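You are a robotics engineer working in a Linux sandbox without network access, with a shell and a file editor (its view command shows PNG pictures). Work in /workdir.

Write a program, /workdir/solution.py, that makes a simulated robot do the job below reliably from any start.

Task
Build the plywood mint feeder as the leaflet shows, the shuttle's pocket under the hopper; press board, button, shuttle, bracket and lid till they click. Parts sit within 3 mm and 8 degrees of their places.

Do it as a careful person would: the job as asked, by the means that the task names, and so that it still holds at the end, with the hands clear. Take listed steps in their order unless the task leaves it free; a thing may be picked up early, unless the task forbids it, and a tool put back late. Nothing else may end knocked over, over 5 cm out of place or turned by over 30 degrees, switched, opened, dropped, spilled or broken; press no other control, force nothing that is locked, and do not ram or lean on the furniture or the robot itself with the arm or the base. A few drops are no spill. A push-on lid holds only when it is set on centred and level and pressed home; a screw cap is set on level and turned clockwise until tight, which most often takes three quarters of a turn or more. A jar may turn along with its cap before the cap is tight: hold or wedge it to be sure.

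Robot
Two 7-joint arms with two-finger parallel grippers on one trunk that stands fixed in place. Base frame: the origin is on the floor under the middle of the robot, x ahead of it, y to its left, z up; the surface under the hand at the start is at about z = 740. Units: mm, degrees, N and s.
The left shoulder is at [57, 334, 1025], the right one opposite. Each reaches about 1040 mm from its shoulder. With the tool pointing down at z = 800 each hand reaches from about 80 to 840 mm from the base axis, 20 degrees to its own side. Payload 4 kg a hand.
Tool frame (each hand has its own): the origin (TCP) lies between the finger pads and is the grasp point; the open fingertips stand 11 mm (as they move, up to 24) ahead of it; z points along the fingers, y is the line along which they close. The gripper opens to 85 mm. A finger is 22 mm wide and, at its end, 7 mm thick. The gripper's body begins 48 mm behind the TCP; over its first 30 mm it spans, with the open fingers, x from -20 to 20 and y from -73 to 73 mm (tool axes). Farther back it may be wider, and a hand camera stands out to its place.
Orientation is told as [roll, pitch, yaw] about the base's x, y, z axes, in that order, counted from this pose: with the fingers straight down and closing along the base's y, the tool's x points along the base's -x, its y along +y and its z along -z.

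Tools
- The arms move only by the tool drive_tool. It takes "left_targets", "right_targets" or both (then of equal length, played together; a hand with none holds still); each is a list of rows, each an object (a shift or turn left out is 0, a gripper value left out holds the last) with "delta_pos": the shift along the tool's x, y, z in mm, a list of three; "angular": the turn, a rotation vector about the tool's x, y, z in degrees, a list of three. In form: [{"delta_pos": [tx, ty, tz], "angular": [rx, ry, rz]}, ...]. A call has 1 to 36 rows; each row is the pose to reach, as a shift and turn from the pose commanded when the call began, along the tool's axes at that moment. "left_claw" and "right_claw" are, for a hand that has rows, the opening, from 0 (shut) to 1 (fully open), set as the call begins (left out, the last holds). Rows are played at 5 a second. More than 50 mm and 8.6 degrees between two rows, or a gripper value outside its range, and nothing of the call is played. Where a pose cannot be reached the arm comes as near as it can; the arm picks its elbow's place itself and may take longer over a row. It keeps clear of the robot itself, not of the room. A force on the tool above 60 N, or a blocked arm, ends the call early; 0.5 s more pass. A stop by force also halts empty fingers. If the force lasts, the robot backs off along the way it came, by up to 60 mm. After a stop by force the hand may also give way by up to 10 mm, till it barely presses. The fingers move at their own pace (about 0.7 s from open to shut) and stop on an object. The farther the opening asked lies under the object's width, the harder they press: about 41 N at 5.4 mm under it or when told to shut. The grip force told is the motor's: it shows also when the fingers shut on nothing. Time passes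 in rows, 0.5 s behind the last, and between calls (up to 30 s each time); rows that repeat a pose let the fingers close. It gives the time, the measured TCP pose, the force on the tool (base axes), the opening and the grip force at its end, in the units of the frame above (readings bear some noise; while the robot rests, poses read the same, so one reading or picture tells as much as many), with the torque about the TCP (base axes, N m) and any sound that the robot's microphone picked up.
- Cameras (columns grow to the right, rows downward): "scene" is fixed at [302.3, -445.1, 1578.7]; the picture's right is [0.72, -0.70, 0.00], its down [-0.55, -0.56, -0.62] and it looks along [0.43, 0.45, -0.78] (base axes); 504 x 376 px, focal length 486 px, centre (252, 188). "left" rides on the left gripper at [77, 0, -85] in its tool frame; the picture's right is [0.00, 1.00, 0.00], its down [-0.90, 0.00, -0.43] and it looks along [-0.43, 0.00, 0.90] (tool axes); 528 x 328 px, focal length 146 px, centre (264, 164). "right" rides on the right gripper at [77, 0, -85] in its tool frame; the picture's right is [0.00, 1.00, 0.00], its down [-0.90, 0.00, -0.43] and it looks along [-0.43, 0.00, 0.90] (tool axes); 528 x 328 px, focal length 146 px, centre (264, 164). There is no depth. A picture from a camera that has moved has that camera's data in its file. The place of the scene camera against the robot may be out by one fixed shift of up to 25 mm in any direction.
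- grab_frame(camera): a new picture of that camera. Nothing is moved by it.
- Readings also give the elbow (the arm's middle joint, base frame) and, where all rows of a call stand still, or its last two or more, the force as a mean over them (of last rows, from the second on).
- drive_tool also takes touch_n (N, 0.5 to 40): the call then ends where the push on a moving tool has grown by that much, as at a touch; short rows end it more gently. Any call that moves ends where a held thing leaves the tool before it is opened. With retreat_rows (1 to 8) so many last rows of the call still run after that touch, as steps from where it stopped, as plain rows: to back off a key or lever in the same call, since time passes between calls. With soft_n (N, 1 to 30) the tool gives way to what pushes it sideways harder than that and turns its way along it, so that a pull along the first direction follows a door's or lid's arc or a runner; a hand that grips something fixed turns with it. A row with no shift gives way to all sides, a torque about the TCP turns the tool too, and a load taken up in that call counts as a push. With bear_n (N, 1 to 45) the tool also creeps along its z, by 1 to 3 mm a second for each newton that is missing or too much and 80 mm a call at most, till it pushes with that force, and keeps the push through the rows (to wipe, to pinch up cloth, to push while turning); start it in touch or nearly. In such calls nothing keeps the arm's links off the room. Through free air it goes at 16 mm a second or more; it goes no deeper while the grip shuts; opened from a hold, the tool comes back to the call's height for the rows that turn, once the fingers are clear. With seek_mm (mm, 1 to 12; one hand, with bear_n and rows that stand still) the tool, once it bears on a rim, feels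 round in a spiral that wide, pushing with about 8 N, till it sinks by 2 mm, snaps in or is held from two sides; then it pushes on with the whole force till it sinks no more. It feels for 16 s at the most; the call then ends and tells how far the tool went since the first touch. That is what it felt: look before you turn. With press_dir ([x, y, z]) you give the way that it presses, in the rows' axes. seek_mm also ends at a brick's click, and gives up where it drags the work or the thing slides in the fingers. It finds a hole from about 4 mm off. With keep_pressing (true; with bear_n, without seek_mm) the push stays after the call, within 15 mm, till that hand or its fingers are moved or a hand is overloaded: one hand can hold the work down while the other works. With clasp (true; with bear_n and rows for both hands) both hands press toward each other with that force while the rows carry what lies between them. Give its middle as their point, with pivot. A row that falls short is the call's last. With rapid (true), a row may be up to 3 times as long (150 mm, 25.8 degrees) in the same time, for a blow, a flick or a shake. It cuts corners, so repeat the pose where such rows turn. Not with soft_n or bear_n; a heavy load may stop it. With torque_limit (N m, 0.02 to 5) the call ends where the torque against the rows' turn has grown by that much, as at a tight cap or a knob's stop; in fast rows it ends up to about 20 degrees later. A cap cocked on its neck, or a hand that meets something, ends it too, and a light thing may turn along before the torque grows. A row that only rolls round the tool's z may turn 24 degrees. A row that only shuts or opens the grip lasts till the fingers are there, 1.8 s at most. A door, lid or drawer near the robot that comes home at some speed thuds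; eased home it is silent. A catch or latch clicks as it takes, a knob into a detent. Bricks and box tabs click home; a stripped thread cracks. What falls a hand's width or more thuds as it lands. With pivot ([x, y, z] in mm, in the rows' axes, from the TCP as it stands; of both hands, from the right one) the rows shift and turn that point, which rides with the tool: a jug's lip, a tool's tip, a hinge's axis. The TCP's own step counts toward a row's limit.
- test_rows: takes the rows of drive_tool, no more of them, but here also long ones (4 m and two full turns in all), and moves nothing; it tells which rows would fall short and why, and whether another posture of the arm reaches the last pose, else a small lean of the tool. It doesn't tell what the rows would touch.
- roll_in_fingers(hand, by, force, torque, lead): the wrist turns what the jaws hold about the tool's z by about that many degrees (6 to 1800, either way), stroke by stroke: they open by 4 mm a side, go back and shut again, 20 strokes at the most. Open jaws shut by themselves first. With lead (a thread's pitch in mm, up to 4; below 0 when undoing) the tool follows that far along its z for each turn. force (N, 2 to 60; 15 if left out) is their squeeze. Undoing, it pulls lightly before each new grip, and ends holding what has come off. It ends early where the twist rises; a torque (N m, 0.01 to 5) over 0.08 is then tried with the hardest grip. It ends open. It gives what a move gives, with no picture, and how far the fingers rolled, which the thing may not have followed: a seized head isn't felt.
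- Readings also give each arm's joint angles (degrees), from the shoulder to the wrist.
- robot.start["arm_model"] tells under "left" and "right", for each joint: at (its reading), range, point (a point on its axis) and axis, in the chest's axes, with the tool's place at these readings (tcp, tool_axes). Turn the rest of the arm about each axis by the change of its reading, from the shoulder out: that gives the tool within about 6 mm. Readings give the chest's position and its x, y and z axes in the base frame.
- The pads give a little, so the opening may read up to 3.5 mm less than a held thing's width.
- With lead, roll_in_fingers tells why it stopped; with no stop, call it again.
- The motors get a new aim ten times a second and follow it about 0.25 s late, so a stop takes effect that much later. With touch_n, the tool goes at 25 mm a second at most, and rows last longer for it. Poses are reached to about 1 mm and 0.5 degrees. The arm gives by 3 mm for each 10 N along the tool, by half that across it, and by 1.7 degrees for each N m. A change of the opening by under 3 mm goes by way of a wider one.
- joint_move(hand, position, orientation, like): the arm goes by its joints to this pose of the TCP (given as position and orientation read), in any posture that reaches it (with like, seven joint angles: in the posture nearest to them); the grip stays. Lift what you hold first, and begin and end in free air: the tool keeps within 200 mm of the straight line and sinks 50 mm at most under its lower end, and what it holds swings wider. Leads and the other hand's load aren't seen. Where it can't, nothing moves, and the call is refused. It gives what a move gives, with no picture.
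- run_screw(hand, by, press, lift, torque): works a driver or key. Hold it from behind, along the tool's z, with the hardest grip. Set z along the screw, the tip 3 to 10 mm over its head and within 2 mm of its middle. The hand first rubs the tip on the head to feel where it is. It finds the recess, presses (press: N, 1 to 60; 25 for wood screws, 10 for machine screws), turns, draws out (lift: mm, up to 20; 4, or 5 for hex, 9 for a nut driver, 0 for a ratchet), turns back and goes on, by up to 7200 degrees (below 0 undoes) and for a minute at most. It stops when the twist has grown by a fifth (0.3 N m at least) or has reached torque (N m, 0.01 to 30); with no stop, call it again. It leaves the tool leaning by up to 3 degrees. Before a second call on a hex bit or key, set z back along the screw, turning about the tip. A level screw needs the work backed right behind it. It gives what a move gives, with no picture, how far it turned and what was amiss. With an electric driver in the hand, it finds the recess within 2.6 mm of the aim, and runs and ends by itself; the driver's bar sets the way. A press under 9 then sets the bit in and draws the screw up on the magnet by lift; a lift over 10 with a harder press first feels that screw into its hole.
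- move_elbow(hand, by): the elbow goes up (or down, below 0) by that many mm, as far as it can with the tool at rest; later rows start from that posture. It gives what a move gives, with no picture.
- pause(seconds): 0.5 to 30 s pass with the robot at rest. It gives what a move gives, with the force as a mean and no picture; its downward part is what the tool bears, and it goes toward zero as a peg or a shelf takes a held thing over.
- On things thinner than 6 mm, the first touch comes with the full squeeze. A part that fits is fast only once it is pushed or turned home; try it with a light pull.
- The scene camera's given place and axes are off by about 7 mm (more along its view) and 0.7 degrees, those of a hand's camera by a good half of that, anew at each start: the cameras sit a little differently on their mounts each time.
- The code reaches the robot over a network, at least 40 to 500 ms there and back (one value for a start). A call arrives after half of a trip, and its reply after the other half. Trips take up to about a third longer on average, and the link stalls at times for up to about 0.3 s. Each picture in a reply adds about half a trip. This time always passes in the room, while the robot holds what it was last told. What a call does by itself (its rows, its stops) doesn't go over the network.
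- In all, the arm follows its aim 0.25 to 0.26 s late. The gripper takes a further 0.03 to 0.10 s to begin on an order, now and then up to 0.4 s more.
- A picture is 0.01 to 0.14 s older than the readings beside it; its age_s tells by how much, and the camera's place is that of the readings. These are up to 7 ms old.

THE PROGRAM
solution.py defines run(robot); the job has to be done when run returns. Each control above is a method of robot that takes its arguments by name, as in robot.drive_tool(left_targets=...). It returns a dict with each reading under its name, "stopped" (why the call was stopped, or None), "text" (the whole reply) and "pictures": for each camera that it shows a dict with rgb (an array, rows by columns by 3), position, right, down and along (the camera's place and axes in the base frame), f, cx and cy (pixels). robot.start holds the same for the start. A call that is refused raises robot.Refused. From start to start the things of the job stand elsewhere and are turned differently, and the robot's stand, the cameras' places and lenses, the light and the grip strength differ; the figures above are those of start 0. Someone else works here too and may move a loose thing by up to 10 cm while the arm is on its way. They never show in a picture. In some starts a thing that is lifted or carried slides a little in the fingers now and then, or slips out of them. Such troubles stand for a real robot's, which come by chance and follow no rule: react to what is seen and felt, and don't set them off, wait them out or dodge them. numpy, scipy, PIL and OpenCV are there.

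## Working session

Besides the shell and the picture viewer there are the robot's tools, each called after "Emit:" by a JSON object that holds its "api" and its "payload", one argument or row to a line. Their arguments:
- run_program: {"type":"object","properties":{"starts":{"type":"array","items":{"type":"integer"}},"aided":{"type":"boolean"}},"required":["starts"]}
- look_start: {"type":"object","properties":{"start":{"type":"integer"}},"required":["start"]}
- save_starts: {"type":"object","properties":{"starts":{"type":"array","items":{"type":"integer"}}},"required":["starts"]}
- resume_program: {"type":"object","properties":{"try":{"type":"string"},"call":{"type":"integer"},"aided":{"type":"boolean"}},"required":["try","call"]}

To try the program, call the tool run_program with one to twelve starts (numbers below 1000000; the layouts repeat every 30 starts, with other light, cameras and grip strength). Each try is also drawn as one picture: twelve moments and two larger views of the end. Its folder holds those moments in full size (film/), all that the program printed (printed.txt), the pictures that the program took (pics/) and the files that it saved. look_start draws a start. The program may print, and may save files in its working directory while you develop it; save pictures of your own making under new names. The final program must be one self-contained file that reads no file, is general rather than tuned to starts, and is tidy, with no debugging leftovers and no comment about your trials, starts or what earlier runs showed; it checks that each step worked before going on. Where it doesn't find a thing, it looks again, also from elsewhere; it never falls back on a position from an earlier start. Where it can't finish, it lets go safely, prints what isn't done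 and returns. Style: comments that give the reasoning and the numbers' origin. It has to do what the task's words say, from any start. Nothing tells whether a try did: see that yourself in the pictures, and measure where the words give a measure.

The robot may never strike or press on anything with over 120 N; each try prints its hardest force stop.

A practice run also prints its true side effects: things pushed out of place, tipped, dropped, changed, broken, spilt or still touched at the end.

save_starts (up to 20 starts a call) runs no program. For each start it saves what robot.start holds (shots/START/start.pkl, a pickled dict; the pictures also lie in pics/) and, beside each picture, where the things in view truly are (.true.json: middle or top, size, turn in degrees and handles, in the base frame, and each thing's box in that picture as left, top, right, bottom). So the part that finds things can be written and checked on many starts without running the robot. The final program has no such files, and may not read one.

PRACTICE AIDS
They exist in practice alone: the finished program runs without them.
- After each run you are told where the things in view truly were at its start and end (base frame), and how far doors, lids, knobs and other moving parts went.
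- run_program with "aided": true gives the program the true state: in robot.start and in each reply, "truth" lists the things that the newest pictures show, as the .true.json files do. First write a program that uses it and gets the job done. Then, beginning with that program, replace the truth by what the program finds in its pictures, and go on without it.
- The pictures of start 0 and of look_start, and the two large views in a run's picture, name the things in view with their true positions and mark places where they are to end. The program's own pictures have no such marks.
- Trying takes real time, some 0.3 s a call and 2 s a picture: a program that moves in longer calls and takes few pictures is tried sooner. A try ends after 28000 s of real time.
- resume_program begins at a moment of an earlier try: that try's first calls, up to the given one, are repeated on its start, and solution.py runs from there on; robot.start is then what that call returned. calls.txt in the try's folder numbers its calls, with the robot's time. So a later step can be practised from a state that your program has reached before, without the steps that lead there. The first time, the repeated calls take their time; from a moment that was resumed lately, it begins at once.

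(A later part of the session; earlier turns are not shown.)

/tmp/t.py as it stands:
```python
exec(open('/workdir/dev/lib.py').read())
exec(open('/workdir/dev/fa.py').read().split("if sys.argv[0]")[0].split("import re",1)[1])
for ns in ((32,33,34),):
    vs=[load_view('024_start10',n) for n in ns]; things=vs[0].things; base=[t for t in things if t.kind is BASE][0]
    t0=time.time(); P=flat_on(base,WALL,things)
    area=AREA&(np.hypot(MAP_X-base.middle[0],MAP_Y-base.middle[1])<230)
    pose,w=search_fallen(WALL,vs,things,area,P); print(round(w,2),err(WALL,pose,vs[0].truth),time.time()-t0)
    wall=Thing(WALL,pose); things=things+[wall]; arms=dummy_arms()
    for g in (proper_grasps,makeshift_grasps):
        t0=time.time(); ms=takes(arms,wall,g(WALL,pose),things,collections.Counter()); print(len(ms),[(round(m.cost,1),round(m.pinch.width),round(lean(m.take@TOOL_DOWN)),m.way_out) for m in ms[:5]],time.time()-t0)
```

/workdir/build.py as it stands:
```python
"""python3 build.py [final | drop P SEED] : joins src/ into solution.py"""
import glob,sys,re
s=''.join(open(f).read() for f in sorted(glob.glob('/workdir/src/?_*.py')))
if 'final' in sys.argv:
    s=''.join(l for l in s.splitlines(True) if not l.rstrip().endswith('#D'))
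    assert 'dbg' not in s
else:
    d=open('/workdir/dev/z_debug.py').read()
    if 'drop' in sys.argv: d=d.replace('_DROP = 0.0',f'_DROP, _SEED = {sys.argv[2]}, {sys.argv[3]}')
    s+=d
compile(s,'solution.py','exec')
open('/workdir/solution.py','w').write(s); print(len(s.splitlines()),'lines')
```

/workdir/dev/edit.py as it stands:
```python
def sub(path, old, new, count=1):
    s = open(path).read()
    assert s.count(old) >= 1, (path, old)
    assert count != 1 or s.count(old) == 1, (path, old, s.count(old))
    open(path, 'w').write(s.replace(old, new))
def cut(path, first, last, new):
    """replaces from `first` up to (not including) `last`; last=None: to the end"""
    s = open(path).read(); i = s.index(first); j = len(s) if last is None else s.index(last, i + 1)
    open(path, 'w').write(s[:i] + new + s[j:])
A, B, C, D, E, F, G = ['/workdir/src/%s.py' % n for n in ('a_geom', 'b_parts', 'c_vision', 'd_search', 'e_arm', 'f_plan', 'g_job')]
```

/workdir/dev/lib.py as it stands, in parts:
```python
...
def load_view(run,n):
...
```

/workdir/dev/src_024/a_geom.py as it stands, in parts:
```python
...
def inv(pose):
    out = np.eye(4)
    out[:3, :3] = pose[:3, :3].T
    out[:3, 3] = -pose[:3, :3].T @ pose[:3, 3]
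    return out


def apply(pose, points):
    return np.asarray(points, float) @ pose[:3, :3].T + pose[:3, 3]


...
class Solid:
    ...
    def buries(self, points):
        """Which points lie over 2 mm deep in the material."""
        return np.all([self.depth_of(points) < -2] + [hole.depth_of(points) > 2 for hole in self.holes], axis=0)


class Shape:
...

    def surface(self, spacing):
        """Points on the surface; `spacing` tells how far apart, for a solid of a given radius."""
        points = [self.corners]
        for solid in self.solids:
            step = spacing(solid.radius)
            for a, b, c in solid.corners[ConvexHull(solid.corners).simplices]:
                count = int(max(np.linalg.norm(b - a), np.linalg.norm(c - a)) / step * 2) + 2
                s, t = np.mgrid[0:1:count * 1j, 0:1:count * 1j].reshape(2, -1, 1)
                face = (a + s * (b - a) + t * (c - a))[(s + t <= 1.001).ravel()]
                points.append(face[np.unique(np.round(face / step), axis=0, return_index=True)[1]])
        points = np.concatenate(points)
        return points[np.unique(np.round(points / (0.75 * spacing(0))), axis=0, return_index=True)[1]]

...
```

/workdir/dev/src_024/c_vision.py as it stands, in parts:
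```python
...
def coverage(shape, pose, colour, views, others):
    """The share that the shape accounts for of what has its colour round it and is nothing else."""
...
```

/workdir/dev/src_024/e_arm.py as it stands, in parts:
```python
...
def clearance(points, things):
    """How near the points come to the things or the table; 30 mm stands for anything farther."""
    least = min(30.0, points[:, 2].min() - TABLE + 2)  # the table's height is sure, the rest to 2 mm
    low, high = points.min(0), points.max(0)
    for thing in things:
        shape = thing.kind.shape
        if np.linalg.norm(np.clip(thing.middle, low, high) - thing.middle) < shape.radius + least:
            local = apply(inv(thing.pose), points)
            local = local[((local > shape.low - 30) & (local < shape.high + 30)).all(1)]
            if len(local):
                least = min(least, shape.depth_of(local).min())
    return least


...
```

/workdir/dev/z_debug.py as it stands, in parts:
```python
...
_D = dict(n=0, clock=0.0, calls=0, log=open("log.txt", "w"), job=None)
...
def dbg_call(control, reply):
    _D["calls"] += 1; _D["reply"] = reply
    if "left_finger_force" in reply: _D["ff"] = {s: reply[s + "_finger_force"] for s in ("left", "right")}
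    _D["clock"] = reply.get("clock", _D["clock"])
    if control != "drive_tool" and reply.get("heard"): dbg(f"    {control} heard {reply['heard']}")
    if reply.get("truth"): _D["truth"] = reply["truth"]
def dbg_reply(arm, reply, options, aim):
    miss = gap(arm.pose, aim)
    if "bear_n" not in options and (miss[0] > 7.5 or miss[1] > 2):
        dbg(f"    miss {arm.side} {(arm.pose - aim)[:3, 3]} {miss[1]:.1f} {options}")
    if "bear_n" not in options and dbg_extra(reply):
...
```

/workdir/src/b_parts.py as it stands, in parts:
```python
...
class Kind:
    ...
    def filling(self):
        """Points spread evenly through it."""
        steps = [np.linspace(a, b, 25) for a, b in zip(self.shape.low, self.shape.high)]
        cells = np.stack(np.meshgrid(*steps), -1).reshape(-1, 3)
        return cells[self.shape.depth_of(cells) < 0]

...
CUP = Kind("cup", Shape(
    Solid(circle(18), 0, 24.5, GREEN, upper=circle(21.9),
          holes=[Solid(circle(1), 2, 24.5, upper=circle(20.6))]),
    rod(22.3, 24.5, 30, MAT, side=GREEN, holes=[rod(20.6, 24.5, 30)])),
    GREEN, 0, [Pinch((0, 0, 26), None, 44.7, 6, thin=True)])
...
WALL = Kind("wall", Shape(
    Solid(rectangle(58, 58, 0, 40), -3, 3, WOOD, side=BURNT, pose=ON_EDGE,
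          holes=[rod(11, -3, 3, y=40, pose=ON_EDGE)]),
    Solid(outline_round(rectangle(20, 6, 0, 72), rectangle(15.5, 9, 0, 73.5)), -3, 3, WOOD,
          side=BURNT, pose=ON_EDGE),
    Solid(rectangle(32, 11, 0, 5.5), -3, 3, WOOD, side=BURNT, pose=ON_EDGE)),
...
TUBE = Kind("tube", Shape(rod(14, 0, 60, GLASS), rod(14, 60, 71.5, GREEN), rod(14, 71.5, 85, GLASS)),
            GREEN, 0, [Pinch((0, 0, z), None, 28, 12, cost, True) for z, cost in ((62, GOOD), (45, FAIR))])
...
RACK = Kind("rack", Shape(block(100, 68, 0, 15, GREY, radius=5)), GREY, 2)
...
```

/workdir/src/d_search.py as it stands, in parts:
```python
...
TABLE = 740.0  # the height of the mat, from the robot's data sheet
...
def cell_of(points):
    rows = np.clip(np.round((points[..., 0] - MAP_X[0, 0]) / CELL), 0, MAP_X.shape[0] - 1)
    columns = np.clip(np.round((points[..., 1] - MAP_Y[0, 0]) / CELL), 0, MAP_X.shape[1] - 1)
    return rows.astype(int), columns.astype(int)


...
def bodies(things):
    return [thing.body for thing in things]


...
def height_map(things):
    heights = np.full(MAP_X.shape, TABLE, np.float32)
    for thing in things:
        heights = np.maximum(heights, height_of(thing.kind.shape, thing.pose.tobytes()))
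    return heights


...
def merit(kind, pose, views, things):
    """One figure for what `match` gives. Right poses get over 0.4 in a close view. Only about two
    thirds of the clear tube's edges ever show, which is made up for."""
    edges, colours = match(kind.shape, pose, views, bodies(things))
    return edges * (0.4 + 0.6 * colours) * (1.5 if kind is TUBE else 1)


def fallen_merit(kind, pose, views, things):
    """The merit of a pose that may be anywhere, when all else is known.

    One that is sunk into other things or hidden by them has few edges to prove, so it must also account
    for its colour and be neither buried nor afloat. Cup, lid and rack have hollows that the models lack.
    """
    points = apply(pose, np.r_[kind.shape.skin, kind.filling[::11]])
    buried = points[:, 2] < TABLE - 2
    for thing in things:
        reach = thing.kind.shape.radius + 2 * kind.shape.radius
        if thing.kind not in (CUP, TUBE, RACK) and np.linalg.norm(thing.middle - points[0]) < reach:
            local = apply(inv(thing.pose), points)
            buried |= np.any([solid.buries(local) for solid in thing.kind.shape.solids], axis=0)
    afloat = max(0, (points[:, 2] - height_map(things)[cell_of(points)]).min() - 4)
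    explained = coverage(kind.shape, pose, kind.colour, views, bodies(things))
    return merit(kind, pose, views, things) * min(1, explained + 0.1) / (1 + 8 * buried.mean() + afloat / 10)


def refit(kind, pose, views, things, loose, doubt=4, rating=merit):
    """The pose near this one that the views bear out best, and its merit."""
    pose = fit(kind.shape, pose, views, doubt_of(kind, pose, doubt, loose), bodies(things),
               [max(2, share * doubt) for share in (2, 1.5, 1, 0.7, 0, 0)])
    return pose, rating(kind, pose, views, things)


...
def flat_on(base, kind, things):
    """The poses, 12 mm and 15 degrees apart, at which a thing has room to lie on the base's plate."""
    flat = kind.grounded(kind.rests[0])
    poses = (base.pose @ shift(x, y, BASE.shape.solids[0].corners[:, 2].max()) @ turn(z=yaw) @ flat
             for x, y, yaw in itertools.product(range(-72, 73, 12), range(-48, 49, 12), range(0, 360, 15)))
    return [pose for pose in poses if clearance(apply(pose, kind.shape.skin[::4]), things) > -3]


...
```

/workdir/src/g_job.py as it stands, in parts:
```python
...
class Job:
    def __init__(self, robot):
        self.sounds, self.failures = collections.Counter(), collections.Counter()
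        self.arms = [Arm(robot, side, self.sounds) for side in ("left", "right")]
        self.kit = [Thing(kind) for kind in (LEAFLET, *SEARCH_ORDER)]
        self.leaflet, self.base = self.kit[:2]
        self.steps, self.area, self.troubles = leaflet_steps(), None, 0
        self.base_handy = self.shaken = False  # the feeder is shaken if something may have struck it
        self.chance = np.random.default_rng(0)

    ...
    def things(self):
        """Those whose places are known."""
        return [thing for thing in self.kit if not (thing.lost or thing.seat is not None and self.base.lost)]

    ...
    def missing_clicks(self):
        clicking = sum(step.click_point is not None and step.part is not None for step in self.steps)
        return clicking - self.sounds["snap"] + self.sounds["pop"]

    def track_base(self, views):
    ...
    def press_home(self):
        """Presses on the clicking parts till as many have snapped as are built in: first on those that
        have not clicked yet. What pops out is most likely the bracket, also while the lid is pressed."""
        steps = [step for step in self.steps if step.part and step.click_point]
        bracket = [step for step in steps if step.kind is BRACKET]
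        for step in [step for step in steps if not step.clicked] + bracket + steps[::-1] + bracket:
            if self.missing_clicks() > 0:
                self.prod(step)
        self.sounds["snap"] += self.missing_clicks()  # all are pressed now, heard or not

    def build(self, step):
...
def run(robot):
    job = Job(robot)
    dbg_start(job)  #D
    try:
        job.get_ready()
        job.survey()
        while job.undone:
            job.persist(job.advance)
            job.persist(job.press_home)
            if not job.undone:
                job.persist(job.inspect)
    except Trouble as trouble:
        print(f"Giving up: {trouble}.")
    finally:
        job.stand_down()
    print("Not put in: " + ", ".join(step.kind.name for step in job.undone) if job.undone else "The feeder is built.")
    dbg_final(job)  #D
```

```bash
cd /workdir; python3 - <<'EOF'
exec(open('/workdir/dev/edit.py').read())
cut(D,'def fallen_merit(','def refit(','''def buried_share(points, things):
    """The share of the points that is in the table or in things. Cup, tube and rack have hollows that
    the models lack."""
    buried = points[:, 2] < TABLE - 2
    for thing in things:
        local = apply(inv(thing.pose), points)
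        if thing.kind not in (CUP, TUBE, RACK) and thing.kind.shape.boxes(local).any():
            buried |= np.any([solid.buries(local) for solid in thing.kind.shape.solids], axis=0)
    return buried.mean()


def fallen_merit(kind, pose, views, things):
    """The merit of a pose that may be anywhere, when all else is known.

    One that is sunk into other things or hidden by them has few edges to prove, so it must also account
    for its colour and be neither buried nor afloat.
    """
    points = apply(pose, kind.shape.skin)
    buried = max(buried_share(points, things), buried_share(apply(pose, kind.filling[::11]), things))
    afloat = max(0, (points[:, 2] - height_map(things)[cell_of(points)]).min() - 4)
    explained = coverage(kind.shape, pose, kind.colour, views, bodies(things))
    return merit(kind, pose, views, things) * min(1, explained + 0.1) / (1 + 8 * buried + afloat / 10)


''')
sub(A,'''    def surface(self, spacing):''','''    def boxes(self, points, margin=0.0):
        """Which points lie in its bounding box, widened by the margin."""
        return ((points > self.low - margin) & (points < self.high + margin)).all(1)

    def surface(self, spacing):''')
sub(E,'''            local = local[((local > shape.low - 30) & (local < shape.high + 30)).all(1)]
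''','''            local = local[shape.boxes(local, 30)]
''')
sub(D,'range(-72, 73, 12), range(-48, 49, 12)','range(-60, 61, 12), range(-36, 37, 12)')
EOF
cat >> /tmp/t.py <<'EOF'
vs=[load_view('024_start10',n) for n in (47,48,49)]; print(fallen_merit(WALL,vs[0].poses[0],vs,vs[0].things))
EOF
sed -i 's/for g in (proper_grasps,makeshift_grasps)/for g in ()/' /tmp/t.py
export OMP_NUM_THREADS=1; python3 /tmp/t.py & python3 dev/fa.py 0 6 '02[234]_start(0|1|2|3|4|5|6|7|8|12|13|17):' | cut -c1-120; wait
```

```text
0.78 (np.float64(0.9665446966694344), 87, 86.02495273545573) 101.08579230308533
0.2797770647655191
022_start2:wall:27 t90 old 0.91 e1 l90 ok | new 0.91 e1 l90 ok 10s
022_start2:lid:127 t167 old 0.75 e4 l0 BAD | new 0.75 e4 l0 BAD 6s
023_start3:cup:33 t0 old 0.70 e2 l11 ok | new 0.65 e2 l12 ok 22s
023_start3:lid:118 t0 old 0.86 e1 l0 ok | new 0.86 e1 l0 ok 5s
023_start5:servo:34 t103 old 0.62 e1 l104 ok | new 0.61 e1 l104 ok 13s
023_start6:cup:17 t0 old 0.82 e1 l0 ok | new 0.82 e1 l0 ok 7s
023_start6:bracket:92 t90 old 0.48 e20 l89 BAD | new 0.45 e1 l90 ok 39s
024_start12:board:7 t15 old 0.71 e1 l15 ok | new 0.71 e1 l15 ok 19s
024_start12:servo:70 t0 old 0.68 e0 l0 ok | new 0.68 e0 l0 ok 8s
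024_start13:lid:76 t180 old 0.07 e365 l16 BAD | new 0.07 e366 l10 BAD 16s
024_start17:cup:33 t25 old 0.60 e0 l26 ok | new 0.59 e1 l26 ok 19s
024_start17:deck:97 t0 old 0.93 e1 l0 ok | new 0.93 e1 l0 ok 13s
024_start4:wall:84 t0 old 0.60 e2 l0 ok | new 0.65 e0 l1 ok 23s
024_start6:board:7 t17 old 0.62 e1 l19 ok | new 0.62 e1 l19 ok 20s
024_start6:bracket:84 t8 old 0.51 e1 l8 ok | new 0.63 e1 l8 ok 10s
```

```bash
cd /workdir; python3 - <<'EOF'
exec(open('/workdir/dev/edit.py').read())
sub(G,'''        self.sounds["snap"] += self.missing_clicks()  # all are pressed now, heard or not
''','''        self.sounds["unheard"] += max(0, self.missing_clicks())  # all are pressed now, heard or not
''')
sub(G,'''        return clicking - self.sounds["snap"] + self.sounds["pop"]
''','''        return clicking - self.sounds["snap"] + self.sounds["pop"] - self.sounds["unheard"]
''')
sub(G,'''    print("Not put in: " + ", ".join(step.kind.name for step in job.undone) if job.undone else "The feeder is built.")
''','''    if job.undone:
        print("Not put in: " + ", ".join(step.kind.name for step in job.undone) + ".")
    elif job.sounds["unheard"] or job.missing_clicks() > 0:
        print("All parts are in their places, but not every click was heard.")
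    else:
        print("The feeder is built.")
''')
EOF
grep -n "missing_clicks\|sounds" src/*.py | cut -c1-170
```

```text
src/e_arm.py:60:    def __init__(self, robot, side, sounds):
src/e_arm.py:64:        self.lens, self.sounds = Lens(), sounds
src/e_arm.py:91:            self.sounds[sound] += (reply.get("heard") or "").count(sound)
src/g_job.py:50:        self.sounds, self.failures = collections.Counter(), collections.Counter()
src/g_job.py:51:        self.arms = [Arm(robot, side, self.sounds) for side in ("left", "right")]
src/g_job.py:354:    def missing_clicks(self):
src/g_job.py:356:        return clicking - self.sounds["snap"] + self.sounds["pop"] - self.sounds["unheard"]
src/g_job.py:407:        snaps = self.sounds["snap"]
src/g_job.py:414:            step.clicked = self.sounds["snap"] > snaps
src/g_job.py:490:        snaps = self.sounds["snap"]
src/g_job.py:492:            if self.sounds["snap"] == snaps:
src/g_job.py:495:        step.clicked |= self.sounds["snap"] > snaps
src/g_job.py:507:            if self.missing_clicks() > 0:
src/g_job.py:509:        self.sounds["unheard"] += max(0, self.missing_clicks())  # all are pressed now, heard or not
src/g_job.py:637:    elif job.sounds["unheard"] or job.missing_clicks() > 0:
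```

```bash
cd /workdir; python3 - <<'EOF'
exec(open('/workdir/dev/edit.py').read())
sub(G,'''        self.sounds["unheard"] += max(0, self.missing_clicks())  # all are pressed now, heard or not
''','''        self.silent |= self.missing_clicks() > 0
        self.sounds["snap"] += self.missing_clicks()  # all are pressed now, heard or not
''')
sub(G,''' - self.sounds["unheard"]
''','''
''')
sub(G,'''job.sounds["unheard"] or job.missing_clicks() > 0''','''job.silent or job.missing_clicks() > 0''')
sub(G,'''        self.base_handy = self.shaken = False  # the feeder is shaken if something may have struck it
''','''        self.base_handy = False  # both hands reach all of the base
        self.shaken = False  # something may have struck the feeder since it was last looked over
        self.silent = False  # a part has been pressed home without a click
''')
sub('/workdir/dev/z_debug.py','''    if reply.get("truth"): _D["truth"] = reply["truth"]
''','''    if reply.get("truth"): _D["truth"] = reply["truth"]
    if _D["clock"] > 3000 and not _D.get("over"):
        _D["over"] = True; _D["job"].troubles = 99
        for s in _D["job"].steps: s.tries = 99
''')
EOF
python3 build.py; cat dev/ev.py
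```

```text
2381 lines
import sys,glob,re
# ev.py run [starts]: troubles and final state in short
for f in sorted(glob.glob(f'/workdir/runs/{sys.argv[1]}_*/log.txt')):
    s=f.split('start')[1].split('/')[0]
    if sys.argv[2:] and s not in sys.argv[2:]: continue
    out=[]; bad=[]
    for l in open(f):
        v=re.match(r'(?:\(v(\d+)\))*',l); l=re.sub(r'\(v\d+\)','',l).strip(); t=re.match(r'\[(\d+)/(\d+)\]',l)
        if not t: continue
        b=l[t.end():].strip()
        if b.startswith('PRACTICE DROP'): out.append(f"\n  [{t[1]}] DROP {b.split()[2]} {b[b.index('['):]}")
        elif b.startswith('TROUBLE') and 'left the' not in b: out.append(f"!{b[8:60]}!")
        elif b.startswith('TROUBLE') and not (out and 'DROP' in out[-1]): out.append(f"\n  [{t[1]}] slip")
        elif b.startswith('find again'):
            m=re.search(r'<T \[(.*?)\] y(\S+) (\S+)>',b); e=sum(float(x)**2 for x in m[1].split())**.5 if m else -1
            out.append(f"f:{b.split()[2]} {b.split()[3]} e{e:.0f} {m[3] if m else ''};")
        elif b.startswith('take') and (len(out) and ('f:' in out[-1] or 'down' in out[-1] or '!' in out[-1])): p=b.split(); out.append(f"take {p[1]} {p[4]} p{p[6]};")
        elif b.startswith('set down') and 'base' not in b: out.append(f"down {b.split()[4]};")
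        elif b.startswith('OUT OF'): out.append(b[:60])
        elif b.startswith('FINAL') and 'base' not in b:
            m=re.search(r'<T \[(.*?)\] y(\S+) t(\d+)',b)
            if not m: bad.append(b[6:]+'?'); continue
            d=[float(x) for x in m[1].split()]; d[2]-={'button':1.5,'servo':1}.get(b.split()[1],0); e=sum(x*x for x in d)**.5
            if 'False' in b or e>2.2 or abs(float(m[2]))>5 or int(m[3])>2: bad.append(b[6:])
    print(f"== {s} BAD: {bad}" if bad else f"== {s} ok",' '.join(out))
```

Emit:
{"api": "run_program", "payload": {
  "starts": [30,31,32,33,35,37,39,41,43,45,47,49],
  "aided": true
}}

```text
start 30: the program ran to its end; ended at 705 s after 343 calls; force stops 0; side effects: none; picture: runs/025_start30/film.png
truly, at the start (base frame, mm): feeder base middle [692.0, 16.0, 769.0], turned -82.0 degrees; micro servo middle [888.0, -114.0, 757.0], turned -129.0 degrees; catch cup middle [410.0, 101.0, 755.0], turned 102.0 degrees; feeder wall middle [700.0, 295.0, 783.0], turned -90.0 degrees; feeder wall middle [700.0, 240.0, 783.0], turned -90.0 degrees; feeder deck middle [745.0, -349.0, 747.0], turned -180.0 degrees; hopper tube middle [744.0, 198.0, 782.0], turned 66.0 degrees; feeder controller board middle [783.0, 336.0, 745.0], turned -111.0 degrees; feed button middle [533.0, 66.0, 751.0], turned -129.0 degrees; mint shuttle middle [747.0, -162.0, 749.0], turned -60.0 degrees; hopper bracket middle [551.0, -184.0, 748.0], turned -60.0 degrees; hopper lid middle [909.0, -202.0, 746.0], turned 130.0 degrees
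truly, at the end (base frame, mm): feeder base middle [419.0, -59.0, 769.0], turned -90.0 degrees; feeder wall middle [454.0, -135.0, 783.0], turned -90.0 degrees; feeder deck middle [454.0, -59.0, 820.0], turned -90.0 degrees; feeder controller board middle [383.0, -20.0, 764.0], turned -90.0 degrees; feed button middle [383.0, -111.0, 768.0], turned -160.0 degrees; hopper bracket middle [450.0, -94.0, 829.0], turned -89.0 degrees; yellow banana plug middle [542.0, -695.0, 746.0], turned -90.0 degrees
The feeder is built.

start 31: the program ran to its end; ended at 758 s after 348 calls; force stops 0; side effects: none; picture: runs/025_start31/film.png
truly, at the start (base frame, mm): feeder base middle [569.0, -86.0, 769.0], turned -84.0 degrees; micro servo middle [726.0, -34.0, 757.0], turned 125.0 degrees; catch cup middle [397.0, -78.0, 755.0], turned 73.0 degrees; feeder wall middle [600.0, 195.0, 783.0], turned -90.0 degrees; feeder wall middle [600.0, 140.0, 783.0], turned -90.0 degrees; feeder deck middle [605.0, -398.0, 758.0], turned 97.0 degrees; hopper tube middle [747.0, 37.0, 782.0], turned 40.0 degrees; feeder controller board middle [613.0, 74.0, 745.0], turned -28.0 degrees; feed button middle [744.0, -96.0, 751.0], turned -95.0 degrees; mint shuttle middle [737.0, -174.0, 749.0], turned 37.0 degrees; hopper bracket middle [563.0, -258.0, 748.0], turned 175.0 degrees; hopper lid middle [442.0, -298.0, 746.0], turned 83.0 degrees
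truly, at the end (base frame, mm): feeder base middle [517.0, -56.0, 769.0], turned -90.0 degrees; catch cup middle [539.0, -24.0, 770.0], turned 73.0 degrees; feeder wall middle [551.0, 21.0, 783.0], turned -90.0 degrees; feeder wall middle [551.0, -131.0, 783.0], turned -90.0 degrees; feeder deck middle [551.0, -55.0, 820.0], turned -90.0 degrees; hopper tube middle [548.0, -77.0, 870.0], turned 27.0 degrees; feeder controller board middle [481.0, -17.0, 764.0], turned -90.0 degrees; feed button middle [481.0, -108.0, 768.0], turned -35.0 degrees; mint shuttle middle [565.0, -75.0, 829.0], turned -89.0 degrees; hopper bracket middle [548.0, -90.0, 829.0], turned -90.0 degrees; hopper lid middle [548.0, -77.0, 910.0], turned 97.0 degrees
Trying again: the base is not where it was.
Trying again: the fingers did not close on the deck.
The feeder is built.

start 32: the program ran to its end; ended at 691 s after 346 calls; force stops 0; side effects: none; picture: runs/025_start32/film.png
truly, at the start (base frame, mm): feeder base middle [625.0, 17.0, 769.0], turned -90.0 degrees; micro servo middle [476.0, 108.0, 757.0], turned 141.0 degrees; catch cup middle [452.0, 331.0, 755.0], turned -131.0 degrees; feeder wall middle [600.0, 345.0, 783.0], turned -90.0 degrees; feeder wall middle [600.0, 290.0, 783.0], turned -90.0 degrees; feeder deck middle [475.0, -288.0, 747.0], turned -160.0 degrees; hopper tube middle [685.0, 172.0, 782.0], turned 32.0 degrees; feeder controller board middle [463.0, 233.0, 745.0], turned -22.0 degrees; feed button middle [402.0, -112.0, 751.0], turned -168.0 degrees; mint shuttle middle [417.0, -20.0, 749.0], turned -16.0 degrees; hopper bracket middle [692.0, -308.0, 748.0], turned -62.0 degrees; hopper lid middle [655.0, -158.0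, 746.0], turned 1.0 degrees; feeder leaflet middle [874.0, 87.0, 873.0], turned -82.0 degrees
truly, at the end (base frame, mm): feeder base middle [540.0, -21.0, 769.0], turned -90.0 degrees; feeder wall middle [575.0, -97.0, 783.0], turned -90.0 degrees; feed button middle [505.0, -73.0, 768.0], turned -166.0 degrees; yellow banana plug middle [442.0, -645.0, 746.0], turned -90.0 degrees
Trying again: the shuttle does not look right in its place.
The feeder is built.

start 33: the program ran to its end; ended at 765 s after 378 calls; force stops 0; side effects: none; picture: runs/025_start33/film.png
truly, at the start (base frame, mm): feeder base middle [694.0, -130.0, 769.0], turned 90.0 degrees; micro servo middle [572.0, -189.0, 757.0], turned 43.0 degrees; catch cup middle [462.0, -23.0, 755.0], turned -109.0 degrees; feeder wall middle [700.0, 195.0, 783.0], turned -90.0 degrees; feeder wall middle [700.0, 140.0, 783.0], turned -90.0 degrees; feeder deck middle [685.0, -406.0, 759.0], turned 96.0 degrees; hopper tube middle [804.0, -270.0, 782.0], turned 144.0 degrees; feeder controller board middle [732.0, 71.0, 745.0], turned 104.0 degrees; feed button middle [611.0, -316.0, 751.0], turned -158.0 degrees; mint shuttle middle [550.0, -3.0, 749.0], turned 168.0 degrees; hopper bracket middle [476.0, -149.0, 748.0], turned -101.0 degrees; hopper lid middle [811.0, 9.0, 746.0], turned -152.0 degrees
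truly, at the end (base frame, mm): feeder base middle [422.0, 120.0, 769.0], turned 180.0 degrees; catch cup middle [452.0, 97.0, 770.0], turned -94.0 degrees; feeder wall middle [498.0, 86.0, 783.0], turned 180.0 degrees; feeder deck middle [422.0, 86.0, 820.0], turned 180.0 degrees; hopper tube middle [400.0, 91.0, 870.0], turned -169.0 degrees; feeder controller board middle [461.0, 155.0, 764.0], turned 179.0 degrees; mint shuttle middle [402.0, 72.0, 829.0], turned -179.0 degrees; hopper bracket middle [387.0, 91.0, 829.0], turned -179.0 degrees; hopper lid middle [400.0, 91.0, 910.0], turned -180.0 degrees
Trying again: the base is not where it was.
The feeder is built.

start 35: the program ran to its end; ended at 668 s after 318 calls; force stops 0; side effects: none; picture: runs/025_start35/film.png
truly, at the start (base frame, mm): feeder base middle [405.0, -81.0, 769.0], turned -172.0 degrees; micro servo middle [657.0, 149.0, 757.0], turned 91.0 degrees; catch cup middle [533.0, 77.0, 755.0], turned 63.0 degrees; feeder wall middle [600.0, 195.0, 783.0], turned -90.0 degrees; feeder wall middle [600.0, 140.0, 783.0], turned -90.0 degrees; feeder deck middle [633.0, -84.0, 747.0], turned -1.0 degrees; hopper tube middle [758.0, -370.0, 782.0], turned 25.0 degrees; feeder controller board middle [383.0, 86.0, 745.0], turned -127.0 degrees; feed button middle [642.0, -224.0, 751.0], turned 133.0 degrees; mint shuttle middle [394.0, -377.0, 749.0], turned -20.0 degrees; hopper bracket middle [472.0, -238.0, 748.0], turned 38.0 degrees; hopper lid middle [332.0, -258.0, 746.0], turned -5.0 degrees; feeder leaflet middle [869.0, -114.0, 873.0], turned -93.0 degrees
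truly, at the end (base frame, mm): feeder base middle [405.0, -80.0, 769.0], turned -173.0 degrees; catch cup middle [439.0, -98.0, 770.0], turned 41.0 degrees; feeder wall middle [485.0, -104.0, 783.0], turned -173.0 degrees; feeder wall middle [335.0, -123.0, 783.0], turned -173.0 degrees; feeder deck middle [410.0, -113.0, 820.0], turned -173.0 degrees; hopper tube middle [388.0, -111.0, 870.0], turned 107.0 degrees; mint shuttle middle [392.0, -130.0, 829.0], turned -172.0 degrees; hopper bracket middle [374.0, -113.0, 829.0], turned -171.0 degrees; hopper lid middle [388.0, -111.0, 910.0], turned 19.0 degrees
The feeder is built.

start 37: the program ran to its end; ended at 560 s after 317 calls; force stops 0; side effects: none; picture: runs/025_start37/film.png
truly, at the start (base frame, mm): feeder base middle [578.0, 0.0, 769.0], turned -79.0 degrees; micro servo middle [581.0, 181.0, 757.0], turned 133.0 degrees; catch cup middle [730.0, 65.0, 755.0], turned -21.0 degrees; feeder wall middle [600.0, 295.0, 783.0], turned -90.0 degrees; feeder wall middle [600.0, 240.0, 783.0], turned -90.0 degrees; feeder deck middle [580.0, -255.0, 759.0], turned -90.0 degrees; hopper tube middle [440.0, 9.0, 782.0], turned -38.0 degrees; feeder controller board middle [401.0, 118.0, 745.0], turned -169.0 degrees; feed button middle [755.0, -78.0, 751.0], turned -62.0 degrees; mint shuttle middle [450.0, -275.0, 749.0], turned 177.0 degrees; hopper bracket middle [646.0, -232.0, 750.0], turned 103.0 degrees; hopper lid middle [731.0, -158.0, 746.0], turned 95.0 degrees
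truly, at the end (base frame, mm): feeder base middle [579.0, -1.0, 769.0], turned -79.0 degrees; catch cup middle [595.0, 33.0, 770.0], turned -26.0 degrees; feeder wall middle [627.0, -69.0, 783.0], turned -79.0 degrees; feeder wall middle [598.0, 81.0, 783.0], turned -79.0 degrees; feeder deck middle [613.0, 6.0, 820.0], turned -79.0 degrees; hopper tube middle [613.0, -16.0, 870.0], turned -72.0 degrees; feeder controller board middle [536.0, 31.0, 764.0], turned -79.0 degrees; feed button middle [553.0, -58.0, 768.0], turned -7.0 degrees; mint shuttle middle [630.0, -11.0, 829.0], turned -80.0 degrees; hopper bracket middle [615.0, -29.0, 829.0], turned -80.0 degrees; hopper lid middle [613.0, -16.0, 910.0], turned 119.0 degrees; yellow banana plug middle [442.0, -695.0, 746.0], turned -90.0 degrees
The feeder is built.

start 39: the program ran to its end; ended at 688 s after 326 calls; force stops 0; side effects: none; picture: runs/025_start39/film.png
truly, at the start (base frame, mm): feeder base middle [589.0, -98.0, 769.0], turned -96.0 degrees; micro servo middle [589.0, 57.0, 757.0], turned 100.0 degrees; catch cup middle [392.0, -20.0, 755.0], turned -151.0 degrees; feeder wall middle [650.0, 195.0, 783.0], turned -90.0 degrees; feeder wall middle [650.0, 140.0, 783.0], turned -90.0 degrees; feeder deck middle [618.0, -395.0, 759.0], turned -89.0 degrees; hopper tube middle [647.0, 50.0, 782.0], turned -87.0 degrees; feeder controller board middle [770.0, 10.0, 745.0], turned -6.0 degrees; feed button middle [673.0, -245.0, 751.0], turned 178.0 degrees; mint shuttle middle [845.0, -474.0, 749.0], turned -17.0 degrees; hopper bracket middle [472.0, -258.0, 748.0], turned -24.0 degrees; hopper lid middle [726.0, -308.0, 746.0], turned -30.0 degrees
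truly, at the end (base frame, mm): feeder base middle [501.0, 0.0, 769.0], turned -90.0 degrees; feeder wall middle [535.0, 76.0, 783.0], turned -90.0 degrees; feeder wall middle [535.0, -76.0, 783.0], turned -90.0 degrees; feeder deck middle [536.0, 0.0, 820.0], turned -90.0 degrees; feeder controller board middle [465.0, 38.0, 764.0], turned -90.0 degrees
The feeder is built.

start 41: the program ran to its end; ended at 627 s after 327 calls; force stops 0; side effects: none; picture: runs/025_start41/film.png
truly, at the start (base frame, mm): feeder base middle [691.0, -45.0, 769.0], turned -166.0 degrees; micro servo middle [543.0, 112.0, 757.0], turned 18.0 degrees; catch cup middle [710.0, -197.0, 755.0], turned 154.0 degrees; feeder wall middle [650.0, 245.0, 783.0], turned -90.0 degrees; feeder wall middle [650.0, 190.0, 783.0], turned -90.0 degrees; feeder deck middle [626.0, -411.0, 754.0], turned -70.0 degrees; hopper tube middle [400.0, -264.0, 782.0], turned 47.0 degrees; feeder controller board middle [756.0, 165.0, 745.0], turned -125.0 degrees; feed button middle [638.0, -179.0, 751.0], turned 102.0 degrees; mint shuttle middle [458.0, -49.0, 749.0], turned -56.0 degrees; hopper bracket middle [478.0, -343.0, 748.0], turned 114.0 degrees; hopper lid middle [798.0, -281.0, 746.0], turned 78.0 degrees
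truly, at the end (base frame, mm): feeder base middle [400.0, 81.0, 769.0], turned 180.0 degrees; feeder wall middle [324.0, 47.0, 783.0], turned 180.0 degrees; feeder deck middle [400.0, 48.0, 820.0], turned 180.0 degrees; feed button middle [348.0, 117.0, 768.0], turned 147.0 degrees; hopper bracket middle [365.0, 52.0, 829.0], turned -179.0 degrees; yellow banana plug middle [492.0, -745.0, 746.0], turned -90.0 degrees
The feeder is built.

start 43: the program ran to its end; ended at 690 s after 367 calls; force stops 0; side effects: none; picture: runs/025_start43/film.png
truly, at the start (base frame, mm): feeder base middle [588.0, 163.0, 769.0], turned 91.0 degrees; micro servo middle [720.0, 195.0, 757.0], turned 58.0 degrees; catch cup middle [346.0, -16.0, 755.0], turned 58.0 degrees; feeder wall middle [600.0, 345.0, 783.0], turned -90.0 degrees; feeder wall middle [600.0, 290.0, 783.0], turned -90.0 degrees; feeder deck middle [614.0, -241.0, 756.0], turned 95.0 degrees; hopper tube middle [379.0, -240.0, 782.0], turned 74.0 degrees; feeder controller board middle [429.0, 157.0, 745.0], turned -19.0 degrees; feed button middle [779.0, -251.0, 751.0], turned -115.0 degrees; mint shuttle middle [499.0, -207.0, 749.0], turned -123.0 degrees; hopper bracket middle [726.0, 59.0, 748.0], turned -129.0 degrees; hopper lid middle [458.0, 14.0, 746.0], turned 138.0 degrees
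truly, at the end (base frame, mm): feeder base middle [581.0, 0.0, 769.0], turned 90.0 degrees; yellow banana plug middle [442.0, -645.0, 746.0], turned -90.0 degrees
Trying again: the part left the fingers.
The feeder is built.

start 45: the program ran to its end; ended at 1099 s after 468 calls; force stops 0; side effects: none; picture: runs/025_start45/film.png
truly, at the start (base frame, mm): feeder base middle [412.0, 80.0, 769.0], turned 30.0 degrees; micro servo middle [739.0, 135.0, 757.0], turned -60.0 degrees; catch cup middle [756.0, -67.0, 755.0], turned 179.0 degrees; feeder wall middle [650.0, 245.0, 783.0], turned -90.0 degrees; feeder wall middle [650.0, 190.0, 783.0], turned -90.0 degrees; feeder deck middle [659.0, -37.0, 747.0], turned -104.0 degrees; hopper tube middle [531.0, -103.0, 782.0], turned 46.0 degrees; feeder controller board middle [566.0, 264.0, 745.0], turned -82.0 degrees; feed button middle [736.0, -279.0, 751.0], turned -39.0 degrees; mint shuttle middle [486.0, -259.0, 749.0], turned -19.0 degrees; hopper bracket middle [583.0, -174.0, 748.0], turned -177.0 degrees; hopper lid middle [568.0, -238.0, 746.0], turned -167.0 degrees
truly, at the end (base frame, mm): feeder base middle [412.0, 80.0, 769.0], turned 30.0 degrees; hopper lid middle [417.0, 116.0, 910.0], turned -123.0 degrees; yellow banana plug middle [492.0, -745.0, 746.0], turned -90.0 degrees
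Trying again: the tube did not go into its place.
Trying again: the tube is not where it was.
Trying again: the tube does not look right in its place.
Trying again: the tube does not look right in its place.
The feeder is built.

start 47: the program ran to its end; ended at 652 s after 337 calls; force stops 0; side effects: none; picture: runs/025_start47/film.png
truly, at the start (base frame, mm): feeder base middle [658.0, -59.0, 769.0], turned -90.0 degrees; micro servo middle [525.0, -88.0, 757.0], turned -81.0 degrees; catch cup middle [522.0, -166.0, 755.0], turned -117.0 degrees; feeder wall middle [650.0, 245.0, 783.0], turned -90.0 degrees; feeder wall middle [650.0, 190.0, 783.0], turned -90.0 degrees; feeder deck middle [744.0, -412.0, 747.0], turned -167.0 degrees; hopper tube middle [616.0, 114.0, 782.0], turned 23.0 degrees; feeder controller board middle [533.0, 268.0, 745.0], turned 123.0 degrees; feed button middle [757.0, -245.0, 751.0], turned 89.0 degrees; mint shuttle middle [386.0, -293.0, 749.0], turned 14.0 degrees; hopper bracket middle [820.0, -224.0, 748.0], turned -91.0 degrees; hopper lid middle [760.0, -190.0, 746.0], turned -12.0 degrees
truly, at the end (base frame, mm): feeder base middle [420.0, 22.0, 769.0], turned -120.0 degrees; catch cup middle [455.0, 37.0, 770.0], turned -102.0 degrees; feeder wall middle [488.0, 70.0, 783.0], turned -120.0 degrees; feeder wall middle [411.0, -61.0, 783.0], turned -120.0 degrees; feeder deck middle [450.0, 5.0, 820.0], turned -120.0 degrees; hopper tube middle [435.0, -12.0, 870.0], turned 6.0 degrees; feeder controller board middle [408.0, 73.0, 764.0], turned -120.0 degrees; feed button middle [362.0, -5.0, 768.0], turned 179.0 degrees; mint shuttle middle [451.0, -19.0, 829.0], turned -121.0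 degrees; hopper bracket middle [428.0, -24.0, 829.0], turned -120.0 degrees; hopper lid middle [435.0, -12.0, 910.0], turned 16.0 degrees; yellow banana plug middle [492.0, -745.0, 746.0], turned -90.0 degrees
Trying again: the base is not where it was.
The feeder is built.

start 49: the program ran to its end; ended at 687 s after 323 calls; force stops 0; side effects: none; picture: runs/025_start49/film.png
truly, at the start (base frame, mm): feeder base middle [592.0, -61.0, 769.0], turned 89.0 degrees; micro servo middle [718.0, -50.0, 757.0], turned 172.0 degrees; catch cup middle [377.0, -87.0, 755.0], turned -150.0 degrees; feeder wall middle [600.0, 245.0, 783.0], turned -90.0 degrees; feeder wall middle [600.0, 190.0, 783.0], turned -90.0 degrees; feeder deck middle [578.0, -373.0, 757.0], turned -88.0 degrees; hopper tube middle [800.0, -357.0, 782.0], turned 97.0 degrees; feeder controller board middle [706.0, 105.0, 745.0], turned 138.0 degrees; feed button middle [384.0, -285.0, 751.0], turned -173.0 degrees; mint shuttle middle [478.0, -241.0, 749.0], turned -42.0 degrees; hopper bracket middle [728.0, -316.0, 748.0], turned 104.0 degrees; hopper lid middle [590.0, 80.0, 746.0], turned 131.0 degrees; feeder leaflet middle [897.0, -25.0, 873.0], turned -94.0 degrees
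truly, at the end (base frame, mm): feeder base middle [480.0, 0.0, 769.0], turned 120.0 degrees; micro servo middle [431.0, -21.0, 807.0], turned 120.0 degrees; catch cup middle [476.0, -37.0, 770.0], turned -149.0 degrees; feeder wall middle [413.0, 50.0, 783.0], turned -60.0 degrees; feeder wall middle [488.0, -82.0, 783.0], turned -60.0 degrees; feeder deck middle [451.0, -17.0, 820.0], turned 120.0 degrees; hopper tube middle [444.0, 4.0, 870.0], turned 144.0 degrees; feeder controller board middle [530.0, -15.0, 764.0], turned 120.0 degrees; feed button middle [485.0, 63.0, 768.0], turned -174.0 degrees; mint shuttle middle [428.0, -6.0, 829.0], turned 121.0 degrees; hopper bracket middle [437.0, 16.0, 829.0], turned 120.0 degrees; hopper lid middle [444.0, 4.0, 910.0], turned 120.0 degrees; yellow banana plug middle [442.0, -745.0, 746.0], turned -90.0 degrees
The feeder is built.
```

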